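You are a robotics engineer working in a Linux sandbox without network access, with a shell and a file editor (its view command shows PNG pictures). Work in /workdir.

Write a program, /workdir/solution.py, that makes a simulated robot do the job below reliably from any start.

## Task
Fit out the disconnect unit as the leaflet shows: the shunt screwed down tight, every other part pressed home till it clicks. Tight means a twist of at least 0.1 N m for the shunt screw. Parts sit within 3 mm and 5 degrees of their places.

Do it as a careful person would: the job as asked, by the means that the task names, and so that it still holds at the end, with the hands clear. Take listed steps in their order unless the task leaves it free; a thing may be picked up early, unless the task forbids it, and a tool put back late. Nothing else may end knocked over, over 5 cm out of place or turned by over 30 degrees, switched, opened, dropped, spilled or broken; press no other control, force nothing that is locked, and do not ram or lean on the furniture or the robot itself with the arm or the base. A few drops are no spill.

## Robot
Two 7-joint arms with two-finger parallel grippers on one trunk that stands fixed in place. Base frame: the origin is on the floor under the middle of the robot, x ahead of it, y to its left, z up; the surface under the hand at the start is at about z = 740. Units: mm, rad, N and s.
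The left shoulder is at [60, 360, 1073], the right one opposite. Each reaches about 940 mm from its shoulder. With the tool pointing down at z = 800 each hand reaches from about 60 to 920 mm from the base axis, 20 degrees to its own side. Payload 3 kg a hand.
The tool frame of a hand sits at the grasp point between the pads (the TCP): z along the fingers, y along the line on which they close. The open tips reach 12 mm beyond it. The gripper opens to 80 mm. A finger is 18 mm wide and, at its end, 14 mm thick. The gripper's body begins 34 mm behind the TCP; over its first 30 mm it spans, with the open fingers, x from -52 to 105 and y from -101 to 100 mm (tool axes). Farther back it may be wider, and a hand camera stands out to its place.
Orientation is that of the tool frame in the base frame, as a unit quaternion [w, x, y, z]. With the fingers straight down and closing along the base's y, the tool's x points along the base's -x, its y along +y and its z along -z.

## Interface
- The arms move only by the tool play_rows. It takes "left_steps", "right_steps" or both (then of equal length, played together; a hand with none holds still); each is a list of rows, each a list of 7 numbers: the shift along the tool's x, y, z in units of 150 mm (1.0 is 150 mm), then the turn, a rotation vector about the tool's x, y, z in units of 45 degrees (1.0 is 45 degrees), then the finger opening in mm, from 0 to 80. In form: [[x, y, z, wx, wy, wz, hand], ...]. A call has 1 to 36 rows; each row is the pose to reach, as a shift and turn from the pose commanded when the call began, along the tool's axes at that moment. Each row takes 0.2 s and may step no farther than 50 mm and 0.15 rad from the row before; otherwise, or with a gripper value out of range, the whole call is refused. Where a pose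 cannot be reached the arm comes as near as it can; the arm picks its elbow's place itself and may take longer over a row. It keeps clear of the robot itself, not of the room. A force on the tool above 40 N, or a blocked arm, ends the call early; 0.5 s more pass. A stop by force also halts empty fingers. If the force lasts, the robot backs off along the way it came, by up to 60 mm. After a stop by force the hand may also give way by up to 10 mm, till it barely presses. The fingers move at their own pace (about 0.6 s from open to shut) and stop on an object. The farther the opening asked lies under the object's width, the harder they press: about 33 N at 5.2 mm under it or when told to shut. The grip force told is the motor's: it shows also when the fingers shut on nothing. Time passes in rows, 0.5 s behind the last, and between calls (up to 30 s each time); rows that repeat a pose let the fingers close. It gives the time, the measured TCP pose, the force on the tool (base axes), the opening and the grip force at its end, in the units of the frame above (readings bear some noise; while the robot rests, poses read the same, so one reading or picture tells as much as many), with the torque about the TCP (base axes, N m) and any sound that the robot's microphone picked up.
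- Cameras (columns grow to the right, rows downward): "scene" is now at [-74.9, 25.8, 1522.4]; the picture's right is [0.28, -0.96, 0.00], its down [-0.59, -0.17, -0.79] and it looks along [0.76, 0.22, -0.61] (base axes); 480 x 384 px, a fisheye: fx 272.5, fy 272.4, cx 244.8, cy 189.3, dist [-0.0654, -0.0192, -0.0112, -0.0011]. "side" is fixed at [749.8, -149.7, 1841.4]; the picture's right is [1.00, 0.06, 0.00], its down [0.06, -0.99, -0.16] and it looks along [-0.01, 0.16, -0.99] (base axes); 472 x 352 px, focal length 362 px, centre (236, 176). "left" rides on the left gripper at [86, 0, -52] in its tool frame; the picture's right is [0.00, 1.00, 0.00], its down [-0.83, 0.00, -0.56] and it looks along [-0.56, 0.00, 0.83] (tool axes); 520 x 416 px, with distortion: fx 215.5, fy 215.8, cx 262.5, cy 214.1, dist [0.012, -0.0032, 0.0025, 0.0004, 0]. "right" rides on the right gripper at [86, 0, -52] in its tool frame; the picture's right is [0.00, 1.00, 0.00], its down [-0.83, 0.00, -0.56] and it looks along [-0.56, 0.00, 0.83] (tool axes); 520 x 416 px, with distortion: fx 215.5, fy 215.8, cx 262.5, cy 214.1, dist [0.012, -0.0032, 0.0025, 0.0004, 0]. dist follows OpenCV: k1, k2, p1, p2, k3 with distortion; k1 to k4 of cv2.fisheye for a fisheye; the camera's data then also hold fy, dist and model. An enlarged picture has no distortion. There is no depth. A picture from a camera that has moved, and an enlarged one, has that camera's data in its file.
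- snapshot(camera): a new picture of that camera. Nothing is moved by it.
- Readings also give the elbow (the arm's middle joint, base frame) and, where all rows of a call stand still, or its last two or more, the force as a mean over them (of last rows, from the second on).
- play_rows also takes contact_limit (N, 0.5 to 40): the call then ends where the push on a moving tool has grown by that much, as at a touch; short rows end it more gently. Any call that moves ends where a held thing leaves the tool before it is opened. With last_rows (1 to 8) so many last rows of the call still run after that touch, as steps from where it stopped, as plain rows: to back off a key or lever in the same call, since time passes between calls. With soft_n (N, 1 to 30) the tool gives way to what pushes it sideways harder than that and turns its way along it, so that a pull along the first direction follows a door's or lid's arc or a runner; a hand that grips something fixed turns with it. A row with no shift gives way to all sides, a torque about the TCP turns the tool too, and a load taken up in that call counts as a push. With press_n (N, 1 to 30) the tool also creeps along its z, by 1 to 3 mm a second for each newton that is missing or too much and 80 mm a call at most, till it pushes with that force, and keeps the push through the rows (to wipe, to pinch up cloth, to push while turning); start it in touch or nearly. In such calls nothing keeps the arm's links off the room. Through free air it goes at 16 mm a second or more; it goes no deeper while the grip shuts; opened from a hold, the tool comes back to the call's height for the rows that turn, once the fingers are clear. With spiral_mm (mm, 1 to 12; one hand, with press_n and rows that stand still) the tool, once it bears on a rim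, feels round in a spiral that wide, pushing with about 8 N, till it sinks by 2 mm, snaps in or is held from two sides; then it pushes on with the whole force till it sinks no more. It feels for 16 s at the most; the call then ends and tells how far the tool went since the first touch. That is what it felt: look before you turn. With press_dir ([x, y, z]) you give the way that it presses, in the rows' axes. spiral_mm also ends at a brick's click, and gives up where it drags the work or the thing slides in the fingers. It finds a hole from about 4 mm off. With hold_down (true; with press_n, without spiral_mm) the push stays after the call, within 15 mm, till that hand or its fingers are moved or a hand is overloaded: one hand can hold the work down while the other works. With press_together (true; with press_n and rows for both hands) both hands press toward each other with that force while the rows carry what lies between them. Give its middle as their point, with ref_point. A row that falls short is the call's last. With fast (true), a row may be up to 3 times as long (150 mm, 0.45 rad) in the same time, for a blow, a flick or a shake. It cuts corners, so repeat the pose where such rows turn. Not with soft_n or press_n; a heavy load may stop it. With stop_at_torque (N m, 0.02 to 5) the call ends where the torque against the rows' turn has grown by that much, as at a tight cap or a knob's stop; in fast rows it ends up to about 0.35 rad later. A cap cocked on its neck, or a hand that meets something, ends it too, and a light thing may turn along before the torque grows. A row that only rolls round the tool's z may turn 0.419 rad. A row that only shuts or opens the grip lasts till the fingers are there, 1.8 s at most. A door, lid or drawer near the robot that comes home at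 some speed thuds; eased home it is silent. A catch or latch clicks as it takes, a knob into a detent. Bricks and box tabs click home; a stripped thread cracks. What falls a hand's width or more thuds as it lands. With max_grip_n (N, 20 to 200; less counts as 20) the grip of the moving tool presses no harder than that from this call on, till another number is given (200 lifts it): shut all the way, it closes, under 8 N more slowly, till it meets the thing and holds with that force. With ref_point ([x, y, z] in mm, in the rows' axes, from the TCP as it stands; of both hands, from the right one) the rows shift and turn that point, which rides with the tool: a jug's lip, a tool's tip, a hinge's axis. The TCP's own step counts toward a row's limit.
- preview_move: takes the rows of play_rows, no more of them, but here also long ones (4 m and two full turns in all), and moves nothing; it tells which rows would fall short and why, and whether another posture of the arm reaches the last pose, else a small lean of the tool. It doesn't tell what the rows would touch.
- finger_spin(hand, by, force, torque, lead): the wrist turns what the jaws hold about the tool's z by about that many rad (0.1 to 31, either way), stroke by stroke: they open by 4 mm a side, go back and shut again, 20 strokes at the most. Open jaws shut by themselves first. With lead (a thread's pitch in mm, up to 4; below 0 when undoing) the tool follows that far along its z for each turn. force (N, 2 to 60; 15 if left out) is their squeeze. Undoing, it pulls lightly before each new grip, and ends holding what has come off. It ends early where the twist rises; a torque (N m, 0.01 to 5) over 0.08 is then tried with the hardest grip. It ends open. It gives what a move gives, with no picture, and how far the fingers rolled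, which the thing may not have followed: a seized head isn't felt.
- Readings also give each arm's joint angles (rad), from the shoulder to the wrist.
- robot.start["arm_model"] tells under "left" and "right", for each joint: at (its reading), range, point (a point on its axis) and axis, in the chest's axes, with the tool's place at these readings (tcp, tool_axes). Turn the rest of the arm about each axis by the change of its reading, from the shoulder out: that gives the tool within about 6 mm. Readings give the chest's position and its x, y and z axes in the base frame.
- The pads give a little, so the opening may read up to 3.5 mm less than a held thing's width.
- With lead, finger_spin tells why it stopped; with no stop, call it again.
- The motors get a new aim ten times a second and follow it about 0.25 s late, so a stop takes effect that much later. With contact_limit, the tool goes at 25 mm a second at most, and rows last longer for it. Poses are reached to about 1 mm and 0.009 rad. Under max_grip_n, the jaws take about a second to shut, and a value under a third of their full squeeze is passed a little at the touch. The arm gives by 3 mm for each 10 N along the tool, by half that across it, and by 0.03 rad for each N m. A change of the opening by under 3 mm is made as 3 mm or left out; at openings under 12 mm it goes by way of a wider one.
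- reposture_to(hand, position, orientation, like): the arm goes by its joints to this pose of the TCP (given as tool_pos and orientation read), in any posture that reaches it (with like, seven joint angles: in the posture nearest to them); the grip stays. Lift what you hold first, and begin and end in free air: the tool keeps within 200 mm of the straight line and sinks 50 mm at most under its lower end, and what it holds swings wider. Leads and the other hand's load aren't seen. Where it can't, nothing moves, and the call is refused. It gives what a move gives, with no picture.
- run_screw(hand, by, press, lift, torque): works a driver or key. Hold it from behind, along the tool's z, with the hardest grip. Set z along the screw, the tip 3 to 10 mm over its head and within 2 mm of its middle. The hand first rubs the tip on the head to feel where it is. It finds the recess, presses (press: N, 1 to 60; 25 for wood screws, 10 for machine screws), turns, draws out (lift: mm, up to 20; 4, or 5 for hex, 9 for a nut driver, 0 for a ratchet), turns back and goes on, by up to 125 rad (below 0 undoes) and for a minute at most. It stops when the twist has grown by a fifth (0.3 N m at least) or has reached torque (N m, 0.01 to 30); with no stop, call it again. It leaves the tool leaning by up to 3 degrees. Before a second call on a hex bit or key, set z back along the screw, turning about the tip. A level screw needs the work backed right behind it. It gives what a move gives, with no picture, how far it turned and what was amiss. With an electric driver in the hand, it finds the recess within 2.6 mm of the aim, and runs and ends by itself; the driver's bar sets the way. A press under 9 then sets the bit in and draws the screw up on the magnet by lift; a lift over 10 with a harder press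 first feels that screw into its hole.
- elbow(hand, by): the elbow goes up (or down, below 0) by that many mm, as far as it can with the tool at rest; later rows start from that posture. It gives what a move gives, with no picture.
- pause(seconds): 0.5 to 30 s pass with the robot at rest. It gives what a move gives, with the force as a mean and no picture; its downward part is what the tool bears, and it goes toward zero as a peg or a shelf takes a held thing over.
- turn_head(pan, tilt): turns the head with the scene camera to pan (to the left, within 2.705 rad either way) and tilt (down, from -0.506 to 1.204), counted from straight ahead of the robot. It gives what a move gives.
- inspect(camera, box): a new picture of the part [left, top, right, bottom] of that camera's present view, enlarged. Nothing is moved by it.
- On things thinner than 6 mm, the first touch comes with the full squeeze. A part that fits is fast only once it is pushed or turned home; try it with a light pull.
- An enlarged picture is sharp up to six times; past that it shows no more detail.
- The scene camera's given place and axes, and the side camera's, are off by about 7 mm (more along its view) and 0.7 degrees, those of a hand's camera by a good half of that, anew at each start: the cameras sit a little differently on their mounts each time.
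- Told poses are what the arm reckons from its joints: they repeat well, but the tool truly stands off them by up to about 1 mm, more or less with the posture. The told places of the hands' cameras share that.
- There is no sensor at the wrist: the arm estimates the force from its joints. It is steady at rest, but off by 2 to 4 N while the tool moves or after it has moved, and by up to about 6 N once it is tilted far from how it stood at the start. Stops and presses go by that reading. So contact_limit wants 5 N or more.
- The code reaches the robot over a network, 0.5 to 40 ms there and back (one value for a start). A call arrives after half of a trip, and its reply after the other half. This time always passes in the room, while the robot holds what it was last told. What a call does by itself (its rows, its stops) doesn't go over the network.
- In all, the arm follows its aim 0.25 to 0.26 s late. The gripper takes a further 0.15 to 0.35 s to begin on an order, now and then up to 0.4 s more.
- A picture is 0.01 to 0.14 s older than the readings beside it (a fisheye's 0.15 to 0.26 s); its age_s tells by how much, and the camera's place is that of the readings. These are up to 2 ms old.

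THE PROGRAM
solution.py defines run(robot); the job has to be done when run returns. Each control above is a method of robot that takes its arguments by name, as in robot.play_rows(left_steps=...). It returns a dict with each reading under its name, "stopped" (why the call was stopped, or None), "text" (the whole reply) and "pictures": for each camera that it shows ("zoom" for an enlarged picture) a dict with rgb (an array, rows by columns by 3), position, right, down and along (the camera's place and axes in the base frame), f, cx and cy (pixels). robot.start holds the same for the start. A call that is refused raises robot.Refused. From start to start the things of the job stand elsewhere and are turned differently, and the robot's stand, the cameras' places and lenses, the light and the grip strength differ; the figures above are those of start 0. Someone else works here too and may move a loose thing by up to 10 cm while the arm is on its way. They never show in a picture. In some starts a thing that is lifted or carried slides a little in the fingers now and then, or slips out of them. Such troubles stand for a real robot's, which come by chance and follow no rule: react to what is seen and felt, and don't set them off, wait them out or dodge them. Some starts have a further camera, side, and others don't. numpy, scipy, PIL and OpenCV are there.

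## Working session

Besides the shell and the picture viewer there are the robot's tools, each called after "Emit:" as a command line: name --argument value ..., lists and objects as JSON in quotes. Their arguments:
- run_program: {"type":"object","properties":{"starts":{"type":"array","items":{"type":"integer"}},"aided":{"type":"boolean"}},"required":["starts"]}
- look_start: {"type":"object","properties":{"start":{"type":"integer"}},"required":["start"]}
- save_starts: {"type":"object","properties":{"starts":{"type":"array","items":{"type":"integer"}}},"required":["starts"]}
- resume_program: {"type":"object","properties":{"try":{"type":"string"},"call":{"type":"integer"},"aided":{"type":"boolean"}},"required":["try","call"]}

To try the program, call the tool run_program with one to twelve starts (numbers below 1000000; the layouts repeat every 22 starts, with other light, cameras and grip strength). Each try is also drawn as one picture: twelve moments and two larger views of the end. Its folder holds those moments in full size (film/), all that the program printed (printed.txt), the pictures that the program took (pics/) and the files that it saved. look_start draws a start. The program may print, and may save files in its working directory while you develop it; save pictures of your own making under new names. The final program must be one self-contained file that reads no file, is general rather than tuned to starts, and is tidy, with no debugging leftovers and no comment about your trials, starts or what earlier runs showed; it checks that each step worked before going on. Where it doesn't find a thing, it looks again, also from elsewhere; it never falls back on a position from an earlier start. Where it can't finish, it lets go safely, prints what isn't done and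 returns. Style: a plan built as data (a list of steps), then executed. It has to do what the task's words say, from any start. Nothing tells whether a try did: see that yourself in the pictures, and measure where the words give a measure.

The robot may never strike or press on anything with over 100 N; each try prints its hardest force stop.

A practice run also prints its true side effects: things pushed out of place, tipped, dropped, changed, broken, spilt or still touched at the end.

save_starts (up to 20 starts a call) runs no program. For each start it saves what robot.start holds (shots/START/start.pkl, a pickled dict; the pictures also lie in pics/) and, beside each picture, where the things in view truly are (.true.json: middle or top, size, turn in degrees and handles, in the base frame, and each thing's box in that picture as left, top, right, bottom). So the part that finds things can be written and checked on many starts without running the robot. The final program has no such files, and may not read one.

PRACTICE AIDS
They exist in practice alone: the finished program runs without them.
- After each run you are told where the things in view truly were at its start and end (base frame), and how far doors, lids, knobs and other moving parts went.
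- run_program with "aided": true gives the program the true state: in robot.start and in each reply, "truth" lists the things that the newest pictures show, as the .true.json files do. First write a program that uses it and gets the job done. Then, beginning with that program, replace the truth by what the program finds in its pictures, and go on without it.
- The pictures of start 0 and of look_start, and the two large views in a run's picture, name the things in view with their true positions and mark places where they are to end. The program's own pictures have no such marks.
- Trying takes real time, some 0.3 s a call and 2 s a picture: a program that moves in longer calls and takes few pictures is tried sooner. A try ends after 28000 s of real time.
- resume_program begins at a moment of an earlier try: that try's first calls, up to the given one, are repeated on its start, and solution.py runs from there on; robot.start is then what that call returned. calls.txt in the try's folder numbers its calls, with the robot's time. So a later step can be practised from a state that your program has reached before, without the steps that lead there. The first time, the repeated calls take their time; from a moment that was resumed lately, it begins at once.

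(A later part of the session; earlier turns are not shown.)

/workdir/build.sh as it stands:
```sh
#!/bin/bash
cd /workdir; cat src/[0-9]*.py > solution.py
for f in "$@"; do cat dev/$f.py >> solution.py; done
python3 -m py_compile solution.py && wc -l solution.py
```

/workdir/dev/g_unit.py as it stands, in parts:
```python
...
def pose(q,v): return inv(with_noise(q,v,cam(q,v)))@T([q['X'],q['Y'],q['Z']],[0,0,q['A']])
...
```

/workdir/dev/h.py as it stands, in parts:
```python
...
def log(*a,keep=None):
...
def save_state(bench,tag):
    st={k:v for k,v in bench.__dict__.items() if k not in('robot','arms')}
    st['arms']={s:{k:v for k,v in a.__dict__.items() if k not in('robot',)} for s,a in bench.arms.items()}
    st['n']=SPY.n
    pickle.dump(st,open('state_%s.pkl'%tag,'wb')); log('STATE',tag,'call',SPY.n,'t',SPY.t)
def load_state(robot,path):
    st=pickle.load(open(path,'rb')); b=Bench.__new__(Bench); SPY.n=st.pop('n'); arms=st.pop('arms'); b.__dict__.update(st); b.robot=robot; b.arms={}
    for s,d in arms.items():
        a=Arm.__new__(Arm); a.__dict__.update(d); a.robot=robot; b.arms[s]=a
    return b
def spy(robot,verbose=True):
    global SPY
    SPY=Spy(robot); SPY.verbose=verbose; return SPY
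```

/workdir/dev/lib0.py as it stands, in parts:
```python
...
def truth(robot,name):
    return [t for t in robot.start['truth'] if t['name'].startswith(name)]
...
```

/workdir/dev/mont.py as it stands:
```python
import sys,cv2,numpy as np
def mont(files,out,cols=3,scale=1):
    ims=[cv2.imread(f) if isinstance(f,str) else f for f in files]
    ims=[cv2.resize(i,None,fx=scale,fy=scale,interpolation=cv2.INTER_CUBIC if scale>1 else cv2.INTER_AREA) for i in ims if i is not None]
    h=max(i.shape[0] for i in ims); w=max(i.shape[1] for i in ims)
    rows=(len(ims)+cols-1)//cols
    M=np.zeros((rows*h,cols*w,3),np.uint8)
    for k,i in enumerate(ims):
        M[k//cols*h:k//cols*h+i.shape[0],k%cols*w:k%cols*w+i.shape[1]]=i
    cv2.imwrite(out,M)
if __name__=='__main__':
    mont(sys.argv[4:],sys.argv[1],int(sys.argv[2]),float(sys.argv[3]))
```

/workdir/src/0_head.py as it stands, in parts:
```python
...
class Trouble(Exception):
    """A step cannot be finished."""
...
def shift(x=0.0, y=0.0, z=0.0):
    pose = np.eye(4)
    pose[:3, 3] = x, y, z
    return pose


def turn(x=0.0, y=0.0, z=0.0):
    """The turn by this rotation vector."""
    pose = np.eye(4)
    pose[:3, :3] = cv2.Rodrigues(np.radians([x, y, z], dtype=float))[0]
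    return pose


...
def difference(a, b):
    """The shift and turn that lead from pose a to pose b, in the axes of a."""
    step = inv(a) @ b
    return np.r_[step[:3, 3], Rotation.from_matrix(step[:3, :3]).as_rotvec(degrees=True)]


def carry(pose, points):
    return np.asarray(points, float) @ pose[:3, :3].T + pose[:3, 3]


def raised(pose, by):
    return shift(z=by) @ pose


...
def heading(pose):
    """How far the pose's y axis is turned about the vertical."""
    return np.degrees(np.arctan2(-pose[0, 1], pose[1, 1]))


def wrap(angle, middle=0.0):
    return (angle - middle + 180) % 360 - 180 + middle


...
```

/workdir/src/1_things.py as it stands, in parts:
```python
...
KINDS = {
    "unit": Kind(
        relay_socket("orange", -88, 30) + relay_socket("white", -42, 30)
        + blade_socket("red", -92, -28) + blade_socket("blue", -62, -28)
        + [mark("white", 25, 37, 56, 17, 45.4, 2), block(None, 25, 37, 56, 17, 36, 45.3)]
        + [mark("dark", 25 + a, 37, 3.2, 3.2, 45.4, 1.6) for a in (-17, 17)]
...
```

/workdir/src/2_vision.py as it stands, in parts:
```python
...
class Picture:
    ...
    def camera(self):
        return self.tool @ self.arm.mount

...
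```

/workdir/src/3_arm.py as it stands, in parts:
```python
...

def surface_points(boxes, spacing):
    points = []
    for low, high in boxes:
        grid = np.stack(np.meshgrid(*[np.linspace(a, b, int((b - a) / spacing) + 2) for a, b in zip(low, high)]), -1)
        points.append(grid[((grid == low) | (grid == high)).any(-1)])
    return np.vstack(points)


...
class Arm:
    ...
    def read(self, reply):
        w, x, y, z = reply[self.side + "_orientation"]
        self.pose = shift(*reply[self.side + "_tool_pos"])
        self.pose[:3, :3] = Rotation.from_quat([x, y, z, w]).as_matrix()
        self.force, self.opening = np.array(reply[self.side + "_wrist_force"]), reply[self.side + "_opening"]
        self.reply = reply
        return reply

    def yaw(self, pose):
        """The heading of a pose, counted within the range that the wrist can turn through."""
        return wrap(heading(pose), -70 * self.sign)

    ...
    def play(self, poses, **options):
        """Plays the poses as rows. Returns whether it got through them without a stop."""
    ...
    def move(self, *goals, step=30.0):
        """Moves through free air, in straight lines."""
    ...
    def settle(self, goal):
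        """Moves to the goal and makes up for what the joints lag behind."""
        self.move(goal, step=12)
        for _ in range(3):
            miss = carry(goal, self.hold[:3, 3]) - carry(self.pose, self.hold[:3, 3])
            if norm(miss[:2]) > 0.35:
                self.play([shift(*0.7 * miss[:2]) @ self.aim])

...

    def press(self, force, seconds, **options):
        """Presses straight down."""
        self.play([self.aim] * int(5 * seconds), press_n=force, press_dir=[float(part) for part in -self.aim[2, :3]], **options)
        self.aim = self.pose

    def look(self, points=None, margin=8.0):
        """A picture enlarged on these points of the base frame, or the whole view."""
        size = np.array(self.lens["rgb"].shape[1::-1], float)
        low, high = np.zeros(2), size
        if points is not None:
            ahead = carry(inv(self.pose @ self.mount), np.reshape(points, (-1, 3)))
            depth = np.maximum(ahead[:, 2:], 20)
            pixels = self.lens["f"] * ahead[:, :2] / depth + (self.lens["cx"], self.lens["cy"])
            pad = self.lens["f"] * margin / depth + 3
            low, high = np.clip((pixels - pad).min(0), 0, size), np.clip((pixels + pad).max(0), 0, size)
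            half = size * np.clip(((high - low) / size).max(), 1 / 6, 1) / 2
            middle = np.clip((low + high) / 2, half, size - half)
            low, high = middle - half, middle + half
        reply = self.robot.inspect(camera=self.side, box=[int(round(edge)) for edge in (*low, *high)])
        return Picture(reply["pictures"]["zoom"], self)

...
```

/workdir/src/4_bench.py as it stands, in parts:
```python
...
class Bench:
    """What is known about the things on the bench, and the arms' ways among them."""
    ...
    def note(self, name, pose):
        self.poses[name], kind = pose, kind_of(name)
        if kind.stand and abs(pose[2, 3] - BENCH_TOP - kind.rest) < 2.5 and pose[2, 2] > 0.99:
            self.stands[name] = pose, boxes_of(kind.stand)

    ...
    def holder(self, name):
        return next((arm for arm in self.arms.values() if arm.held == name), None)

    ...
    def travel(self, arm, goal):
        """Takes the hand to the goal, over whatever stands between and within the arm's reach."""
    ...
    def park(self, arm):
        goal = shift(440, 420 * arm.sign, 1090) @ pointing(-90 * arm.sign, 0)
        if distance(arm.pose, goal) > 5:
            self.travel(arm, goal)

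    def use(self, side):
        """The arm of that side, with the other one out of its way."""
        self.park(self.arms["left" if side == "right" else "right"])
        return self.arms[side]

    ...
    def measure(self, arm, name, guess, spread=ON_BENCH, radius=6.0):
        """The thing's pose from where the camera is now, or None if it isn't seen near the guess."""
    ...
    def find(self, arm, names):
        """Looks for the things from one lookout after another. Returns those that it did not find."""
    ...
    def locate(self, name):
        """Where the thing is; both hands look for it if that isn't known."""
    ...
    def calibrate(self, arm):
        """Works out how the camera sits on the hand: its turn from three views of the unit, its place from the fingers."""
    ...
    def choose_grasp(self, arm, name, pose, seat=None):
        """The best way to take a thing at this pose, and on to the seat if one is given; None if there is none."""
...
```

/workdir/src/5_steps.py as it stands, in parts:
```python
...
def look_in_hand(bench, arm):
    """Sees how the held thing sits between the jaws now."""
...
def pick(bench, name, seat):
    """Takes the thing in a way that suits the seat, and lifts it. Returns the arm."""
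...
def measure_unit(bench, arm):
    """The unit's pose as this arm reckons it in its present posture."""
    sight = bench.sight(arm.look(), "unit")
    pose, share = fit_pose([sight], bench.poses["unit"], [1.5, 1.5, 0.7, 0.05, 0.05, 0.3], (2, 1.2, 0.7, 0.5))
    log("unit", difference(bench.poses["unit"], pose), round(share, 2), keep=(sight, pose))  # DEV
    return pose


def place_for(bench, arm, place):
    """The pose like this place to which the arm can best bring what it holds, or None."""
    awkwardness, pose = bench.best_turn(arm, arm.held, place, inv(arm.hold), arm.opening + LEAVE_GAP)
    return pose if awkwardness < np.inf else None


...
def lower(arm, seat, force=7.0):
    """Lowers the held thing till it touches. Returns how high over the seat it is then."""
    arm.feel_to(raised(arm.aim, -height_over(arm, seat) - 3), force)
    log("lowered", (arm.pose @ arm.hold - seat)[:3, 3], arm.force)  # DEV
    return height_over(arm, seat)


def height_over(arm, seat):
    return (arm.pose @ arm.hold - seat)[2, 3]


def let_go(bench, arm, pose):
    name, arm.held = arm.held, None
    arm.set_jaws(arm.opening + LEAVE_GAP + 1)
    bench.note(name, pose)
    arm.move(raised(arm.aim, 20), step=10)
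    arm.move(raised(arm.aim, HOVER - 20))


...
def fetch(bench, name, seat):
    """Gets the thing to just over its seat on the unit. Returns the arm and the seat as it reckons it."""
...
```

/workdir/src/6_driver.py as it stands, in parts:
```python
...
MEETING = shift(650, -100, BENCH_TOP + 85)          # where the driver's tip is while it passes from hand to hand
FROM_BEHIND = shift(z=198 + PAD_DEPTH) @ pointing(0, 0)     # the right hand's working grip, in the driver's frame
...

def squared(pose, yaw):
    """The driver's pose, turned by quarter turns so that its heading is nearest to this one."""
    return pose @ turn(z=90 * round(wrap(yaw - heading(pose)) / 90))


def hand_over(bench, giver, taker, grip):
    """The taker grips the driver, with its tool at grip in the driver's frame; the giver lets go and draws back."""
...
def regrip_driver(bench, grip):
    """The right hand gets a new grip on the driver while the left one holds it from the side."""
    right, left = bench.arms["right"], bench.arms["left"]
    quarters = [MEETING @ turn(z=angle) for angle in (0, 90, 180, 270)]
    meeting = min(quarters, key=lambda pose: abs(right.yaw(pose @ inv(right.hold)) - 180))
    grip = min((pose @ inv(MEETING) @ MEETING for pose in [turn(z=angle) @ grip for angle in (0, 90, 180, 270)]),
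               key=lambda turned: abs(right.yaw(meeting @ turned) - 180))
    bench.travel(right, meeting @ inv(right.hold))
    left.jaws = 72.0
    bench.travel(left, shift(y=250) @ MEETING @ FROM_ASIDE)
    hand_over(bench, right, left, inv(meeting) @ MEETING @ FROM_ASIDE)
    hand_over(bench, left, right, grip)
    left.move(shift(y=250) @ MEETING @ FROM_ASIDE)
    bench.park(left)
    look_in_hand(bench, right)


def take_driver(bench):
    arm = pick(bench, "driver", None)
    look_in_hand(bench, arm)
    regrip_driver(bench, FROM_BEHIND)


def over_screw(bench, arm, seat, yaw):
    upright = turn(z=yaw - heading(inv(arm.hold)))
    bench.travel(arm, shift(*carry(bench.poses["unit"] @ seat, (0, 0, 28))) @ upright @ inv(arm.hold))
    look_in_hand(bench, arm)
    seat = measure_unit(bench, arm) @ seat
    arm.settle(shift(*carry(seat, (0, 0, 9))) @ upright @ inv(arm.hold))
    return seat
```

Emit:
resume_program --try "runs/018_start2" --call 134 --aided true

```text
start 2: the program ran to its end; ended at 231 s after 39 calls; force stops 0; side effects: du driver power is still touched; picture: runs/020_start2/film.png
truly, at the start (base frame, mm): copper shunt middle [886.0, -204.0, 750.0], turned -103.0 degrees; shunt screw middle [643.0, -297.0, 762.0], turned -74.0 degrees; shunt screw middle [651.0, -326.0, 762.0], turned -74.0 degrees; cartridge fuse middle [626.0, -237.0, 771.0], turned -74.0 degrees; precharge resistor middle [700.0, 171.0, 761.0], turned -74.0 degrees; precharge relay middle [650.0, 350.0, 765.0], turned -74.0 degrees; heater relay middle [663.0, 302.0, 765.0], turned -74.0 degrees; large blade fuse middle [676.0, 255.0, 763.0], turned -74.0 degrees; large blade fuse middle [685.0, 223.0, 763.0], turned -74.0 degrees; clear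 cover middle [832.0, 270.0, 776.0], turned -91.0 degrees; service plug middle [664.0, -370.0, 771.0], turned -74.0 degrees; fuse holder middle [643.0, -297.0, 755.0], turned -74.0 degrees; relay holder middle [676.0, 255.0, 749.0], turned -74.0 degrees; electric cross screwdriver middle [851.0, -426.0, 899.0], turned -84.0 degrees; tool block middle [852.0, -425.0, 775.0], turned -84.0 degrees
truly, at the end (base frame, mm): copper shunt middle [733.0, -55.0, 797.0], turned -90.0 degrees; shunt screw middle [733.0, -29.0, 791.0], turned 153.0 degrees; shunt screw middle [733.0, -81.0, 791.0], turned -159.0 degrees; cartridge fuse middle [626.0, -237.0, 771.0], turned -74.0 degrees; precharge resistor middle [700.0, 171.0, 761.0], turned -74.0 degrees; precharge relay middle [650.0, 350.0, 765.0], turned -74.0 degrees; heater relay middle [663.0, 302.0, 765.0], turned -74.0 degrees; large blade fuse middle [676.0, 255.0, 763.0], turned -74.0 degrees; large blade fuse middle [685.0, 223.0, 763.0], turned -74.0 degrees; clear cover middle [832.0, 270.0, 776.0], turned -91.0 degrees; service plug middle [664.0, -370.0, 771.0], turned -74.0 degrees; electric cross screwdriver middle [733.0, -27.0, 971.0], turned -90.0 degrees; way bar (green end pushed in: it drives in; red: o middle [729.0, -28.0, 920.0], slid to 5.0 (shut -5.0, open 5.0); electric cross screwdriver shaft middle [734.0, -28.0, 867.0], turned to -3813.0 degrees (shut 0.0, open 360.0); fuse holder middle [643.0, -297.0, 755.0], turned -74.0 degrees; relay holder middle [676.0, 255.0, 749.0], turned -74.0 degrees
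truly, parts that move: way bar (green end pushed in: it drives in; red: o slides from -5 (shut) to 5 (open) mm: 5 at the start, 5 to 5 on the way, 5 at the end; electric cross screwdriver shaft turns from 0 (shut) to 360 (open) degrees: 0 at the start, -3813 to 0 on the way, -3813 at the end
  tip [731.96 -80.59 808.53] [ 0.7 -1.3 -3.8] [([733.0, -29.0, 796.0], -134.0, 0), ([733.0, -81.0, 796.0], -83.0, 0), ([732.0, -81.0, 808.0], 0.0)]
208.1 , tilt: [0.351, 0.873]
heard: click
turned: 0.0
stopped: the twist has grown
  tip [733.06 -80.78 796.73] [-0.8  0.4 -4.6] [([733.0, -29.0, 796.0], -134.0, 0), ([733.0, -81.0, 791.0], -159.0, 0), ([733.0, -81.0, 796.0], -1876.1)]
  tip [732.96 -27.51 808.64] [ 0.2  1.  -2.4] [([733.0, -29.0, 796.0], -134.0, 0), ([733.0, -81.0, 791.0], -159.0, 0), ([733.0, -28.0, 808.0], -1876.1)]
  tip [733.36 -28.81 802.44] [-1.2  0.1 -1.8] [([733.0, -29.0, 796.0], -134.0, 0), ([733.0, -81.0, 791.0], -159.0, 0), ([733.0, -29.0, 802.0], -1876.1)]
217.4 [-0.11, 0.17, 0.07] 3]
  tip [733.06 -29.21 800.44] [-0.6 -1.9  6.6] [([733.0, -29.0, 794.0], -102.0, 0), ([733.0, -81.0, 791.0], -159.0, 0), ([733.0, -29.0, 800.0], -2568.1)]
220.0 [-0.06, 0.05, 0.01] 3]
  tip [733.16 -28.91 797.34] [-0.8 -1.7  8.1] [([733.0, -29.0, 791.0], -135.0, 0), ([733.0, -81.0, 791.0], -159.0, 0), ([733.0, -29.0, 797.0], -3687.4)]
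222.5 [-0.18, -0.03, 0.44] 3]
heard: click
  tip [733.37 -28.61 796.44] [-0.2 -0.8  8.4] [([733.0, -29.0, 791.0], 154.0, 0), ([733.0, -81.0, 791.0], -159.0, 0), ([733.0, -29.0, 796.0], -3813.0)]
225.1 [-0.18, 0.06, 0.34] 3]
  tip [733.46 -28.61 796.44] [-0.1 -1.3  9.4] [([733.0, -29.0, 791.0], 153.0, 0), ([733.0, -81.0, 791.0], -159.0, 0), ([733.0, -29.0, 796.0], -3813.0)]
227.6 [-0.29, 0.05, 0.25] 3]
  tip [733.66 -28.71 796.44] [-0.5 -0.8  9.3] [([733.0, -29.0, 791.0], 153.0, 0), ([733.0, -81.0, 791.0], -159.0, 0), ([733.0, -29.0, 796.0], -3813.0)]
  tip [733.47 -28.41 818.15] [ 1.   1.9 -4.3] [([733.0, -29.0, 791.0], 153.0, 0), ([733.0, -81.0, 791.0], -159.0, 0), ([735.0, -29.0, 818.0], -3813.0)]
```

```bash
cd /workdir
python3 - <<'E'
s=open('/workdir/src/6_driver.py').read()
i=s.index('def take_driver')
s=s[:i]+'''def take_driver(bench):
    """Takes the driver from its block and gets it in line with the right hand."""
    arm = bench.holder("driver") or pick(bench, "driver", None)
    look_in_hand(bench, arm)
    if arm.hold[2, 2] > -0.999:
        regrip_driver(bench, FROM_BEHIND)


def tighten(bench, name, seat):
    """Runs a screw down till the driver's clutch clicks."""
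    take_driver(bench)
    arm = bench.use("right")

    def tip_at(place, height):
        return shift(*carry(place, (0, 0, height))) @ turn(z=180 - heading(inv(arm.hold))) @ inv(arm.hold)

    bench.travel(arm, tip_at(bench.poses["unit"] @ seat, 28))
    look_in_hand(bench, arm)
    place = measure_unit(bench, arm) @ seat
    arm.settle(tip_at(place, 9))
    arm.read(bench.robot.run_screw(hand=arm.side, by=80, press=12, lift=4, torque=1))
    arm.aim, outcome, sunk = arm.pose, arm.reply["stopped"], -height_over(arm, place)
    log("screwed", outcome, (arm.pose @ arm.hold - place)[:3, 3])  # DEV
    arm.move(raised(arm.aim, 30), step=10)
    if "twist" not in str(outcome) or sunk < 1:
        raise Trouble(f"the {name} is not down tight ({outcome})")
    bench.note(name, raised(bench.poses[name], -5))


def return_driver(bench):
    """Stands the driver in its block again."""
    arm, clear = bench.use("right"), KINDS["driver"].sunk
    place = place_for(bench, arm, raised(bench.locate("block"), KINDS["driver"].rest))
    if place is None:
        grasp = bench.choose_grasp(arm, "driver", raised(bench.poses["block"], KINDS["driver"].rest))
        regrip_driver(bench, inv(grasp.hold))
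        place = place_for(bench, arm, raised(bench.poses["block"], KINDS["driver"].rest))
    bench.travel(arm, raised(place @ inv(arm.hold), clear + 20))
    look_in_hand(bench, arm)
    block_seen = bench.measure(arm, "block", bench.poses["block"])
    log("block", difference(bench.poses["block"], block_seen))  # DEV
    place = block_seen @ inv(bench.poses["block"]) @ place
    arm.settle(raised(place @ inv(arm.hold), clear + 3))
    lower(arm, place)
    let_go(bench, arm, place)


'''
s=s.replace('''def squared(pose, yaw):
    """The driver's pose, turned by quarter turns so that its heading is nearest to this one."""
    return pose @ turn(z=90 * round(wrap(yaw - heading(pose)) / 90))


''','')
s=s.replace('''    quarters = [MEETING @ turn(z=angle) for angle in (0, 90, 180, 270)]
    meeting = min(quarters, key=lambda pose: abs(right.yaw(pose @ inv(right.hold)) - 180))
    grip = min((pose @ inv(MEETING) @ MEETING for pose in [turn(z=angle) @ grip for angle in (0, 90, 180, 270)]),
               key=lambda turned: abs(right.yaw(meeting @ turned) - 180))
''','''    quarters = [turn(z=angle) for angle in (0, 90, 180, 270)]
    meeting = MEETING @ min(quarters, key=lambda quarter: abs(right.yaw(quarter @ inv(right.hold)) - 180))
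    grip = min(quarters, key=lambda quarter: abs(right.yaw(meeting @ quarter @ grip) - 180)) @ grip
''')
open('/workdir/src/6_driver.py','w').write(s)
E
cat > src/7_plan.py <<'E'
# ---------------------------------------------------------------- the job

def survey(bench, side, names):
    """Finds the things on one side of the bench, and calibrates that hand's camera."""
    arm = bench.use(side)
    bench.find(arm, [name for name in names if name not in bench.poses])
    bench.locate("unit")
    bench.calibrate(bench.use(side))
    if "block" in bench.poses:
        bench.note("driver", raised(bench.poses["block"], KINDS["driver"].rest))


Step = namedtuple("Step", "task action arguments")
SCREW_SEATS = shift(31, -37, 59), shift(-21, -37, 59)     # like all seats, in the unit's frame
PLAN = [
    Step("look over the right side", survey,
         ("right", ["unit", "block", "shunt", "cartridge fuse", "service plug", "screw 1", "screw 2"])),
    Step("look over the left side", survey,
         ("left", ["cover", "resistor", "white relay", "orange relay", "blue fuse", "red fuse"])),
    Step("lay the shunt in its nest", lay_in, ("shunt", shift(5, -37, 47.8))),
    Step("stand the first screw in the shunt", lay_in, ("screw 1", SCREW_SEATS[0])),
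    Step("stand the second screw in the shunt", lay_in, ("screw 2", SCREW_SEATS[1])),
    Step("tighten the first screw", tighten, ("screw 1", SCREW_SEATS[0])),
    Step("tighten the second screw", tighten, ("screw 2", SCREW_SEATS[1])),
    Step("put the driver back", return_driver, ()),
    Step("press the resistor home", press_home, ("resistor", shift(25, 37, 45.4))),
    Step("press the cartridge fuse home", press_home, ("cartridge fuse", shift(10, 0, 50))),
    Step("press the orange relay home", press_home, ("orange relay", shift(-88, 30, 48))),
    Step("press the white relay home", press_home, ("white relay", shift(-42, 30, 48))),
    Step("press the blue fuse home", press_home, ("blue fuse", shift(-62, -28, 47))),
    Step("press the red fuse home", press_home, ("red fuse", shift(-92, -28, 47))),
    Step("press the cover home", press_home, ("cover", shift(0, 0, 30))),
    Step("press the service plug home", press_home, ("service plug", shift(84, 0, 79))),
]


def run(robot):
    bench = Bench(robot)
    for step in PLAN:
        step.action(bench, *step.arguments)
    for arm in bench.arms.values():
        bench.park(arm)
E
sed -i 's/press the orange relay home", press_home, ("orange relay", shift(-88, 30, 48))),/XXW/; s/press the white relay home", press_home, ("white relay", shift(-42, 30, 48))),/press the orange relay home", press_home, ("orange relay", shift(-88, 30, 48))),/; s/XXW/press the white relay home", press_home, ("white relay", shift(-42, 30, 48))),/' src/7_plan.py
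cat > dev/t4.py <<'E'
def run(robot):
    robot=spy(robot,False); b=load_state(robot,'/workdir/runs/018_start2/state_inline.pkl')
    for i in range(5,len(PLAN)):
        step=PLAN[i]; log('==',step.task)
        step.action(b,*step.arguments); save_state(b,str(i))
    for arm in b.arms.values(): b.park(arm)
E
./build.sh draw h snap t4
```

```text
1209 solution.py
```

Emit:
resume_program --try "runs/018_start2" --call 134 --aided true

```text
start 2: the program ran to its end; ended at 576 s after 261 calls; force stops 0; side effects: none; picture: runs/021_start2/film.png
truly, at the start (base frame, mm): copper shunt middle [886.0, -204.0, 750.0], turned -103.0 degrees; shunt screw middle [643.0, -297.0, 762.0], turned -74.0 degrees; shunt screw middle [651.0, -326.0, 762.0], turned -74.0 degrees; cartridge fuse middle [626.0, -237.0, 771.0], turned -74.0 degrees; precharge resistor middle [700.0, 171.0, 761.0], turned -74.0 degrees; precharge relay middle [650.0, 350.0, 765.0], turned -74.0 degrees; heater relay middle [663.0, 302.0, 765.0], turned -74.0 degrees; large blade fuse middle [676.0, 255.0, 763.0], turned -74.0 degrees; large blade fuse middle [685.0, 223.0, 763.0], turned -74.0 degrees; clear cover middle [832.0, 270.0, 776.0], turned -91.0 degrees; service plug middle [664.0, -370.0, 771.0], turned -74.0 degrees; fuse holder middle [643.0, -297.0, 755.0], turned -74.0 degrees; relay holder middle [676.0, 255.0, 749.0], turned -74.0 degrees; electric cross screwdriver middle [851.0, -426.0, 899.0], turned -84.0 degrees; tool block middle [852.0, -425.0, 775.0], turned -84.0 degrees
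truly, at the end (base frame, mm): copper shunt middle [733.0, -55.0, 797.0], turned -90.0 degrees; shunt screw middle [733.0, -81.0, 791.0], turned -155.0 degrees; cartridge fuse middle [770.0, -60.0, 793.0], turned -90.0 degrees; precharge resistor middle [808.0, -75.0, 796.0], turned -90.0 degrees; precharge relay middle [800.0, 38.0, 796.0], turned -90.0 degrees; heater relay middle [800.0, -8.0, 796.0], turned -90.0 degrees; large blade fuse middle [742.0, 42.0, 793.0], turned -90.0 degrees; large blade fuse middle [742.0, 12.0, 793.0], turned -90.0 degrees; clear cover middle [770.0, -50.0, 806.0], turned -90.0 degrees; service plug middle [770.0, -134.0, 826.0], turned -90.0 degrees; fuse holder middle [643.0, -297.0, 755.0], turned -74.0 degrees; relay holder middle [676.0, 256.0, 749.0], turned -74.0 degrees
truly, parts that move: way bar (green end pushed in: it drives in; red: o slides from -5 (shut) to 5 (open) mm: 5 at the start, 5 to 5 on the way, 5 at the end; electric cross screwdriver shaft turns from 0 (shut) to 360 (open) degrees: 0 at the start, -3873.3 to 0 on the way, -3873.3 at the end
```

```bash
cd /workdir && grep -v "^  \[" runs/021_start2/trace.txt | grep -v -E "^unit|STATE" | cut -c1-150; grep -E "heard" runs/021_start2/trace.txt | cut -c1-140
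```

```text
== tighten the first screw
in hand driver [-0.02 -0.05  0.01 -0.04 -0.02 -0.01] 0.98 k001
in hand driver [-0.    0.01 -0.03  0.01  0.06 -0.02] 0.97 k002
screwed the twist has grown [ 0.46 -0.42 -2.78]
== tighten the second screw
in hand driver [-0.03 -0.01 -0.01  0.08 -0.04  0.01] 0.98 k004
in hand driver [ 0.04 -0.01  0.02 -0.   -0.04  0.03] 0.98 k005
screwed the twist has grown [ 1.39 -0.29 -2.87]
== put the driver back
meeting left [-0.59  1.48  1.24  0.54  0.09 -0.24] 1.0 k007
meeting right [-0.    0.1  -2.12 -0.11 -0.12  0.18] 0.98 k008
in hand driver [ 0.27 -0.17 -0.63 -0.17 -0.27  0.01] 0.96 k009
in hand driver [ 0.03 -0.04  0.02 -0.03 -0.03  0.01] 0.94 k010
block [-0.49  5.   -0.69 -0.01 -0.03 -0.54]
lowered [ 0.77 -0.29  1.5 ] [-1.5 -1.6  3.1]
== press the resistor home
seen resistor [-1.58 -0.61  1.03 -0.    0.01  0.37] tool [700.36 170.67 772.03   0.   179.99 -74.24] 14
in hand resistor [ 1.12 -0.15 -0.8   0.    0.37 -0.13] 0.96 k011
in hand resistor [ 0.34 -0.01 -0.24  0.05  0.22 -0.  ] 0.92 k012
lowered [ 0.78 -0.07  2.38] [0.6 0.6 0.5]
seen resistor [-0.78  1.    0.82 -0.    0.01 -0.05] tool [740.96  11.89 805.08  -0.01 170.99  90.12] 14
in hand resistor [ 1.94 -0.31 -0.87  0.08 -1.17 -0.26] 0.72 k014
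in hand resistor [-0.75 -0.03 -0.24  0.11  1.4  -0.12] 0.92 k015
lowered [-0.49  0.28 10.18] [-0.2 -0.4 -0.5]
pressed resistor 12 [0.01 0.12 8.17] [-6.7 -3.4 11.9] 0
pressed resistor 28 [ 0.65 -0.18  7.27] [-11.3  -6.   26.3] 0
in hand resistor [-0.24 -0.08 -0.24 -0.17  0.92  0.02] 0.91 k017
then resistor [-0.21 -0.69  7.57  0.12  0.51  0.17]
== press the cartridge fuse home
seen cartridge fuse [ 1.99  2.11 -0.17 -0.   -0.   -0.81] tool [ 625.68 -235.74  775.83   -0.    180.    105.89] 14
in hand cartridge fuse [ 0.21 -0.03  0.15  0.   -1.44  0.01] 0.96 k018
in hand cartridge fuse [-0.01  0.   -0.04 -0.    0.1   0.  ] 0.91 k019
lowered [-0.2   0.65  7.51] [0.3 2.5 0.8]
pressed cartridge fuse 12 [-0.19  0.66  3.31] [-5.9 -0.2 12.7] 0
pressed cartridge fuse 28 [0.05 0.76 0.71] [-14.3  -3.1  28.6] 1
in hand cartridge fuse [-0.44  0.01 -1.32 -0.   -2.08  0.01] 0.96 k021
then cartridge fuse [ 1.37 -0.02  2.02 -0.55 -1.89 -0.14]
== press the white relay home
seen white relay [-1.42 -0.03  0.54 -0.01  0.01  0.62] tool [ 662.96  302.12  778.44   -0.   -162.01 -163.99] 28
in hand white relay [-0.   -0.   -0.05  0.15 -1.09 -0.12] 0.79 k022
in hand white relay [ 0.09  0.01 -0.02  0.03 -0.18 -0.05] 0.79 k023
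lowered [-0.29 -0.31  9.14] [-0.3  0.   0.9]
pressed white relay 12 [-0.19 -0.61  7.14] [-3.6  1.8 10.9] 0
pressed white relay 28 [ 0.53 -1.09  1.54] [-10.    8.8  28.2] 1
in hand white relay [-0.5  -0.03 -0.05  0.11 -0.61 -0.09] 0.96 k025
then white relay [ 1.04 -0.15  1.42 -0.26 -0.1   0.03]
== press the orange relay home
seen orange relay [-1.82 -0.82  0.22 -0.01  0.    0.75] tool [ 649.21  350.4   780.2    -0.   -171.01 -163.91] 28
in hand orange relay [-0.    0.02 -0.12  0.06  1.63 -0.02] 0.95 k026
in hand orange relay [-0.06  0.01  0.04  0.05  0.58 -0.02] 1.0 k027
lowered [ 0.76 -0.35  7.38] [0.6 0.2 0.2]
pressed orange relay 12 [ 0.76 -0.45  7.18] [-2.   1.8 12.4] 0
pressed orange relay 28 [ 0.65 -0.41  1.98] [-11.    5.3  27.6] 1
in hand orange relay [ 0.05 -0.01  0.    0.02 -0.85 -0.03] 0.87 k029
then orange relay [ 0.39  0.4   1.97 -0.4   0.07 -0.01]
== press the blue fuse home
seen blue fuse [ 0.96 -0.85  0.04 -0.   -0.02  0.74] tool [ 685.97  223.87  773.04   -0.   -180.   -163.72] 9
in hand blue fuse [-0.03  0.05 -1.01 -0.03 -0.11  0.03] 0.85 k030
in hand blue fuse [ 0.24  0.01 -0.19 -0.01  0.37 -0.02] 0.71 k031
lowered [ 0.6  -0.12  8.9 ] [-0.1 -0.8 -0.1]
pressed blue fuse 12 [ 0.75 -0.45  8.01] [-1.1  0.  11.8] 0
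pressed blue fuse 28 [ 0.85 -0.65  2.01] [-11.8   6.   29.2] 1
in hand blue fuse [ 0.63 -0.   -0.34  0.08 -0.48 -0.  ] 0.6 k033
then blue fuse [-0.64 -1.37  2.35 -0.25  0.21  0.03]
== press the red fuse home
seen red fuse [ 1.08  0.41  0.51  0.01 -0.01  0.51] tool [ 675.94  255.88  773.51   -0.    179.99 -163.94] 9
in hand red fuse [ 0.66  0.15 -0.45  0.19 -0.22  0.04] 1.0 k034
in hand red fuse [ 0.2   0.03 -0.16  0.13  0.06 -0.  ] 1.0 k035
lowered [ 0.12 -0.54  9.56] [0.1 0.  2.4]
pressed red fuse 12 [ 0.12 -0.54  9.46] [-4.1  2.1 11.3] 0
pressed red fuse 28 [ 0.77 -0.21  1.69] [-9.1  3.6 27.9] 1
in hand red fuse [ 0.6   0.05 -0.58 -0.   -0.47  0.01] 0.66 k037
then red fuse [-0.26 -1.26  2.25 -0.28 -0.29 -0.11]
== press the cover home
seen cover [ 0.33 -0.59  0.92 -0.11  0.03  0.37] tool [832.73 274.14 804.82  -0.03 162.03 -91.2 ] 14
in hand cover [ 0.51 -0.14 -0.86 -0.01 -0.   -0.06] 0.82 k038
in hand cover [ 0.1  -0.15  0.07  0.06 -0.13 -0.11] 0.84 k039
lowered [ 0.79 -1.06  2.82] [-1.6 -0.8  1. ]
pressed cover 12 [ 0.77 -0.94  2.63] [-2.5 -1.5 10. ] 0
pressed cover 28 [ 0.55 -0.53  1.53] [-15.7   7.   27. ] 1
in hand cover [ 0.02 -0.05 -0.1   0.07  0.1  -0.02] 0.81 k041
then cover [ 0.38  0.42  1.62 -0.05 -0.02  0.19]
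== press the service plug home
seen service plug [ 0.93  3.94  0.45 -0.02 -0.02 -0.47] tool [ 663.   -369.97  792.25   -0.   -179.98 -164.05] 13
in hand service plug [ 0.6   0.34  0.53 -0.07 -0.88  0.02] 0.96 k042
in hand service plug [ 0.07  0.07 -0.09  0.03  0.24 -0.01] 0.89 k043
lowered [ 0.15 -0.37  9.54] [ 1.8 -2.8 -2. ]
pressed service plug 12 [ 0.2  -0.32  9.04] [-4.5 -5.  11.1] 0
pressed service plug 28 [ 1.1  -0.22  2.54] [-6.7 -5.4 26.2] 1
in hand service plug [ 0.15  0.14 -0.41 -0.11  0.46  0.12] 0.77 k045
then service plug [-0.42 -1.43  2.96 -0.58  0.23 -0.  ]
  [143] 207.6 run_screw r {'by': 80, 'press': 12, 'lift': 4, 'torque': 1} p[730.5, -83.0, 997.1] F[0.3, 0.8, -4.8] o41.7 g28.8 heard: click 
  [154] 239.6 run_screw r {'by': 80, 'press': 12, 'lift': 4, 'torque': 1} p[731.5, -30.1, 996.9] F[0.5, -0.6, -5.5] o41.7 g28.9 heard: click
  [247] 374.9 play_rows r {'press_n': 28, 'press_dir': [-0.03, 0.01, 1.0]} p[769.9, -58.8, 796.2] F[-14.3, -3.1, 28.6] o12.9 g29.1 heard: sn
  [273] 411.2 play_rows l {'press_n': 28, 'press_dir': [-0.33, -0.0, 0.94]} p[799.9, -8.3, 809.6] F[-10.0, 8.8, 28.2] o27.7 g28.9 heard: sna
  [293] 439.4 play_rows l {'press_n': 28, 'press_dir': [-0.12, -0.0, 0.99]} p[799.6, 38.2, 811.9] F[-11.0, 5.3, 27.6] o26.9 g28.6 heard: sna
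  [317] 467.6 play_rows l {'press_n': 28, 'press_dir': [-0.01, 0.0, 1.0]} p[741.7, 12.1, 803.4] F[-11.8, 6.0, 29.2] o8.2 g28.9 heard: snap
  [339] 494.9 play_rows l {'press_n': 28, 'press_dir': [-0.0, -0.01, 1.0]} p[740.8, 42.2, 803.6] F[-9.1, 3.6, 27.9] o8.2 g29.0 heard: snap
  [363] 528.8 play_rows l {'press_n': 28, 'press_dir': [0.31, -0.0, 0.95]} p[770.2, -46.3, 834.8] F[-15.7, 7.0, 27.0] o14.0 g28.8 heard: sna
  [388] 565.9 play_rows r {'press_n': 28, 'press_dir': [-0.02, -0.0, 1.0]} p[769.8, -134.0, 846.9] F[-6.7, -5.4, 26.2] o12.9 g28.9 heard: sn
```

View /workdir/runs/021_start2/film.png

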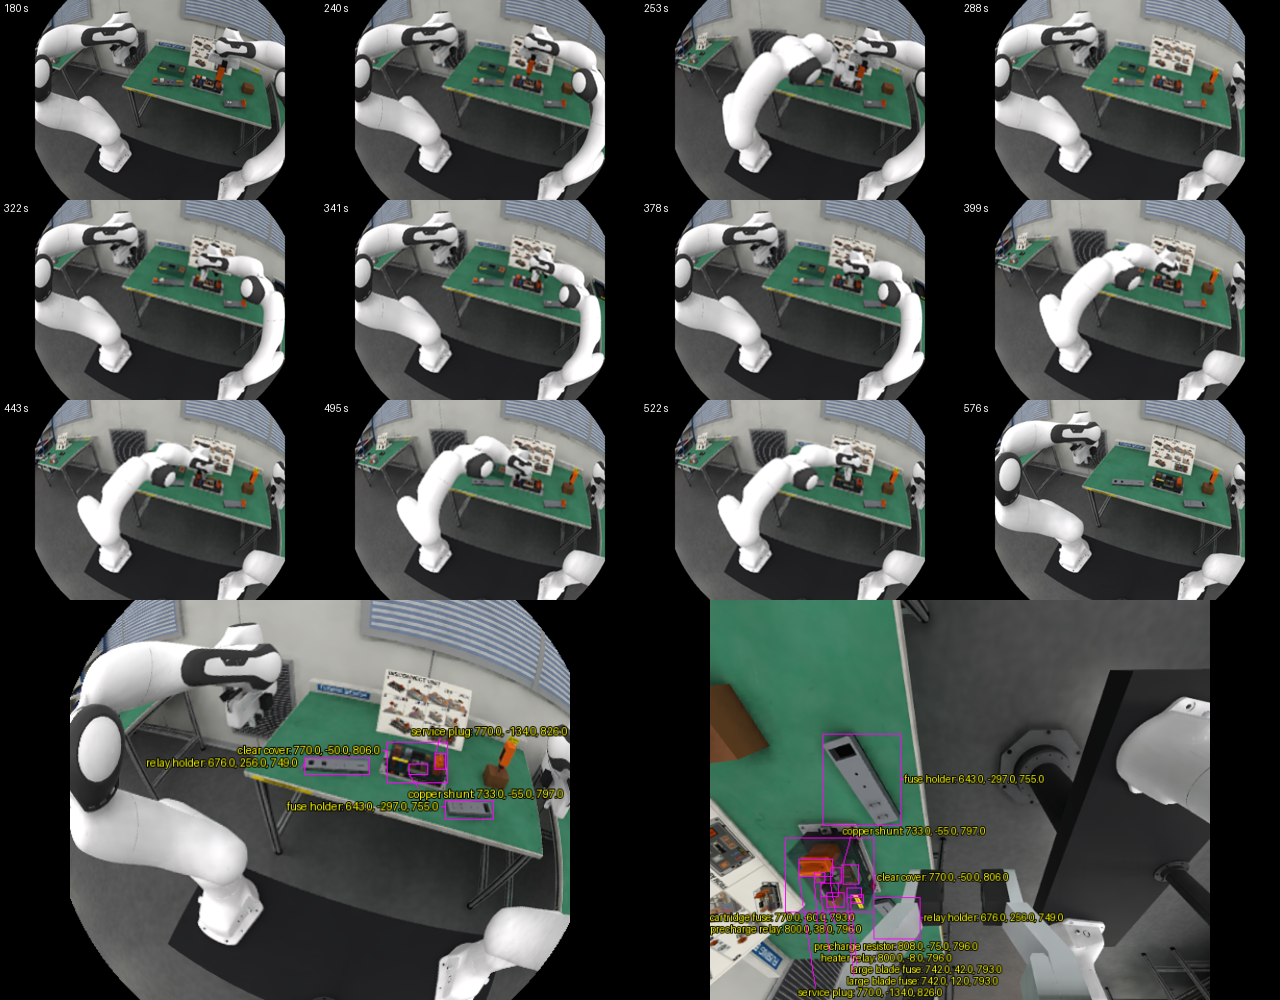

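```bash
cd /workdir/runs/021_start2; python3 ../../dev/mont.py ../../view/m1.png 3 0.66 k011.jpg k012.jpg k014.jpg k015.jpg k016.jpg k017.jpg; grep -A32 "== press the resistor" trace.txt | tail -22 | cut -c1-130 | grep -E "limit|unit|lower"; grep -E "^unit" trace.txt
```

```text
unit [ 0.24 -0.56  0.42  0.    0.   -0.01] 0.99 k013
  [202] 305.4 play_rows l {'contact_limit': 7.0} p[742.5, 11.9, 802.5] F[0.6, 0.6, 0.5] o13.3 g29.5 stopped in row 4 (left hand): 
lowered [ 0.78 -0.07  2.38] [0.6 0.6 0.5]
  [212] 325.5 play_rows r {'contact_limit': 10} p[741.6, 11.7, 805.3] F[-0.7, -0.3, 0.5] o23.0 g0.1 
unit [-0.25 -1.    0.23  0.    0.   -0.17] 0.94 k003
unit [-0.55 -1.18  0.09  0.    0.   -0.11] 0.98 k006
unit [ 0.24 -0.56  0.42  0.    0.   -0.01] 0.99 k013
unit [ 0.29 -0.8  -0.01 -0.    0.   -0.26] 0.97 k016
unit [-0.17 -0.89 -0.14  0.01 -0.   -0.24] 0.99 k020
unit [-0.19 -0.3   0.11  0.    0.01  0.16] 0.87 k024
unit [-0.13 -0.15 -0.21  0.    0.01  0.09] 0.8 k028
unit [-0.51 -0.47 -0.12 -0.    0.01  0.08] 0.84 k032
unit [-0.4  -0.05 -0.   -0.    0.    0.08] 0.86 k036
unit [ 0.53 -0.92 -0.   -0.    0.   -0.06] 0.89 k040
unit [ 0.01 -1.18  0.26  0.    0.   -0.09] 0.66 k044
```

View /workdir/view/m1.png

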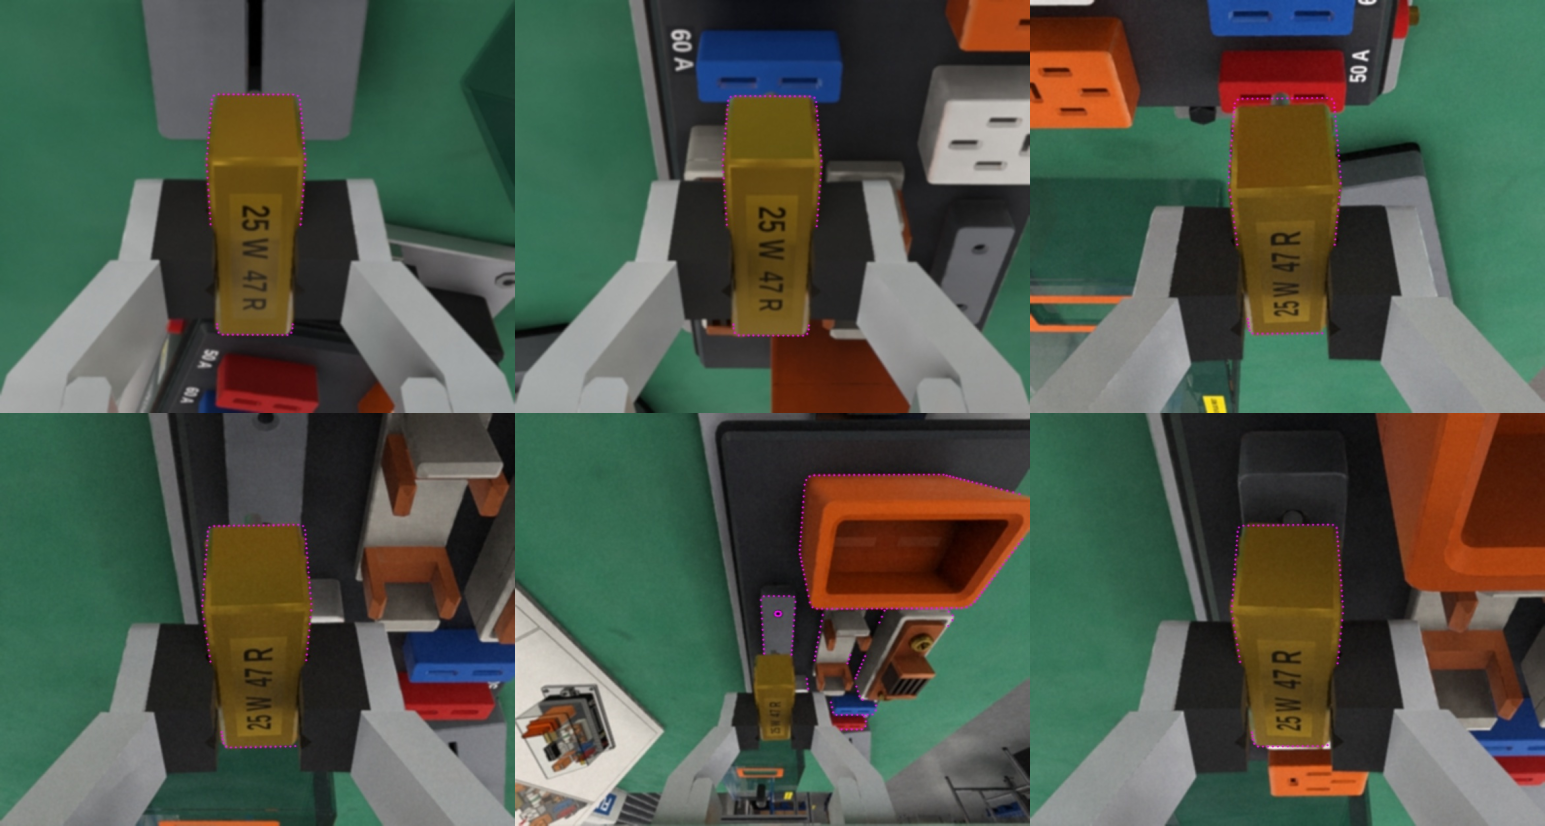

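```bash
cd /workdir && grep STATE runs/021_start2/trace.txt | head -4; python3 - <<'E'
s=open('/workdir/src/3_arm.py').read()
i=s.index('    def press('); j=s.index('    def look(')
s=s[:i]+'''    def press(self, force, seconds, **options):
        """Presses down. The arm spreads under the load, so the press leans toward the shoulder to come out straight."""
        inward = (self.shoulder - self.aim[:3, 3])[:2]
        way = np.r_[SPREAD * inward / norm(inward), -1] @ self.aim[:3, :3]
        self.play([self.aim] * int(5 * seconds), press_n=force, press_dir=(way / norm(way)).tolist(), **options)
        self.aim = self.pose

'''+s[j:]
s=s.replace("\n\n\ndef surface_points","\nSPREAD = 0.2            # how far the tool strays outward for each mm that the arm gives under a downward press\n\n\ndef surface_points",1)
open('/workdir/src/3_arm.py','w').write(s)
E
cat > dev/t4.py <<'E'
def run(robot):
    robot=spy(robot,False); b=load_state(robot,'/workdir/runs/021_start2/state_7.pkl')
    arm,place=fetch(b,'resistor',shift(25,37,45.4)); save_state(b,'over')
    def state(t): print(t,(arm.pose@arm.hold-place)[:3,3],arm.force,arm.clicks,[(t['centre'],t['yaw'],t['tilt']) for t in truth(robot.snapshot(camera='right'),'resistor')])
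    arm.clicks=0; state('over'); lower(arm,place); state('touch')
    for f in (8,15,22,30,30):
        arm.press(f,3); state(f)
    if not arm.clicks:
        arm.press(25,1,spiral_mm=2); state('spiral'); print(arm.reply['text'].split('head pan')[1])
E
./build.sh draw h snap t4
```

```text
STATE 5 call 144 t 208.7
STATE 6 call 156 t 241.6
STATE 7 call 184 t 281.2
STATE 8 call 229 t 346.0
1215 solution.py
```

Emit:
resume_program --try "runs/021_start2" --call 184 --aided true

```text
start 2: the program ran to its end; ended at 352 s after 49 calls; force stops 0; side effects: du resistor is still touched; picture: runs/022_start2/film.png
truly, at the start (base frame, mm): copper shunt middle [886.0, -204.0, 750.0], turned -103.0 degrees; shunt screw middle [643.0, -297.0, 762.0], turned -74.0 degrees; shunt screw middle [651.0, -326.0, 762.0], turned -74.0 degrees; cartridge fuse middle [626.0, -237.0, 771.0], turned -74.0 degrees; precharge resistor middle [700.0, 171.0, 761.0], turned -74.0 degrees; precharge relay middle [650.0, 350.0, 765.0], turned -74.0 degrees; heater relay middle [663.0, 302.0, 765.0], turned -74.0 degrees; large blade fuse middle [676.0, 255.0, 763.0], turned -74.0 degrees; large blade fuse middle [685.0, 223.0, 763.0], turned -74.0 degrees; clear cover middle [832.0, 270.0, 776.0], turned -91.0 degrees; service plug middle [664.0, -370.0, 771.0], turned -74.0 degrees; fuse holder middle [643.0, -297.0, 755.0], turned -74.0 degrees; relay holder middle [676.0, 255.0, 749.0], turned -74.0 degrees; electric cross screwdriver middle [851.0, -426.0, 899.0], turned -84.0 degrees; tool block middle [852.0, -425.0, 775.0], turned -84.0 degrees
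truly, at the end (base frame, mm): copper shunt middle [733.0, -55.0, 797.0], turned -90.0 degrees; shunt screw middle [733.0, -29.0, 791.0], turned 154.0 degrees; shunt screw middle [733.0, -81.0, 791.0], turned -155.0 degrees; cartridge fuse middle [626.0, -237.0, 771.0], turned -74.0 degrees; precharge resistor middle [807.0, -75.0, 789.0], turned -90.0 degrees; precharge relay middle [650.0, 350.0, 765.0], turned -74.0 degrees; heater relay middle [663.0, 302.0, 765.0], turned -74.0 degrees; large blade fuse middle [676.0, 255.0, 763.0], turned -74.0 degrees; large blade fuse middle [685.0, 223.0, 763.0], turned -74.0 degrees; clear cover middle [832.0, 270.0, 776.0], turned -91.0 degrees; service plug middle [664.0, -370.0, 771.0], turned -74.0 degrees; leaflet middle [1081.0, -46.0, 873.0], turned -86.0 degrees; fuse holder middle [643.0, -297.0, 755.0], turned -74.0 degrees; electric cross screwdriver shaft middle [852.0, -425.0, 795.0], turned to -3873.3 degrees (shut 0.0, open 360.0); tool block middle [852.0, -425.0, 775.0], turned -84.0 degrees; way bar (green end pushed in: it drives in; red: o middle [847.0, -425.0, 848.0], slid to 5.0 (shut -5.0, open 5.0)
truly, parts that move: way bar (green end pushed in: it drives in; red: o slides from -5 (shut) to 5 (open) mm: 5 at the start, 5 to 5 on the way, 5 at the end; electric cross screwdriver shaft turns from 0 (shut) to 360 (open) degrees: 0 at the start, -3873.3 to 0 on the way, -3873.3 at the end
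over [ 0.14  0.36 12.36] [ 0.3 -0.2 -0.4] 0 [([807.0, -74.0, 800.0], -90.0, 1)]
touch [-0.21  0.16  9.06] [-0.2  0.7  0. ] 0 [([807.0, -74.0, 797.0], -90.0, 1)]
8 [-0.22 -0.19  8.76] [-1.9 -0.3  8. ] 0 [([807.0, -74.0, 796.0], -90.0, 0)]
15 [-0.25 -0.56  7.96] [-1.5 -2.8 14.3] 0 [([807.0, -75.0, 796.0], -90.0, 0)]
22 [-0.07 -0.69  0.96] [ 0.7 -2.1 23.1] 1 [([807.0, -75.0, 790.0], -90.0, 0)]
30 [-0.05 -0.62  0.76] [ 1.8 -1.4 30.5] 1 [([807.0, -75.0, 789.0], -90.0, 0)]
30 [-0.05 -0.62  0.76] [ 1.7 -1.6 30.5] 1 [([807.0, -75.0, 789.0], -90.0, 0)]
```

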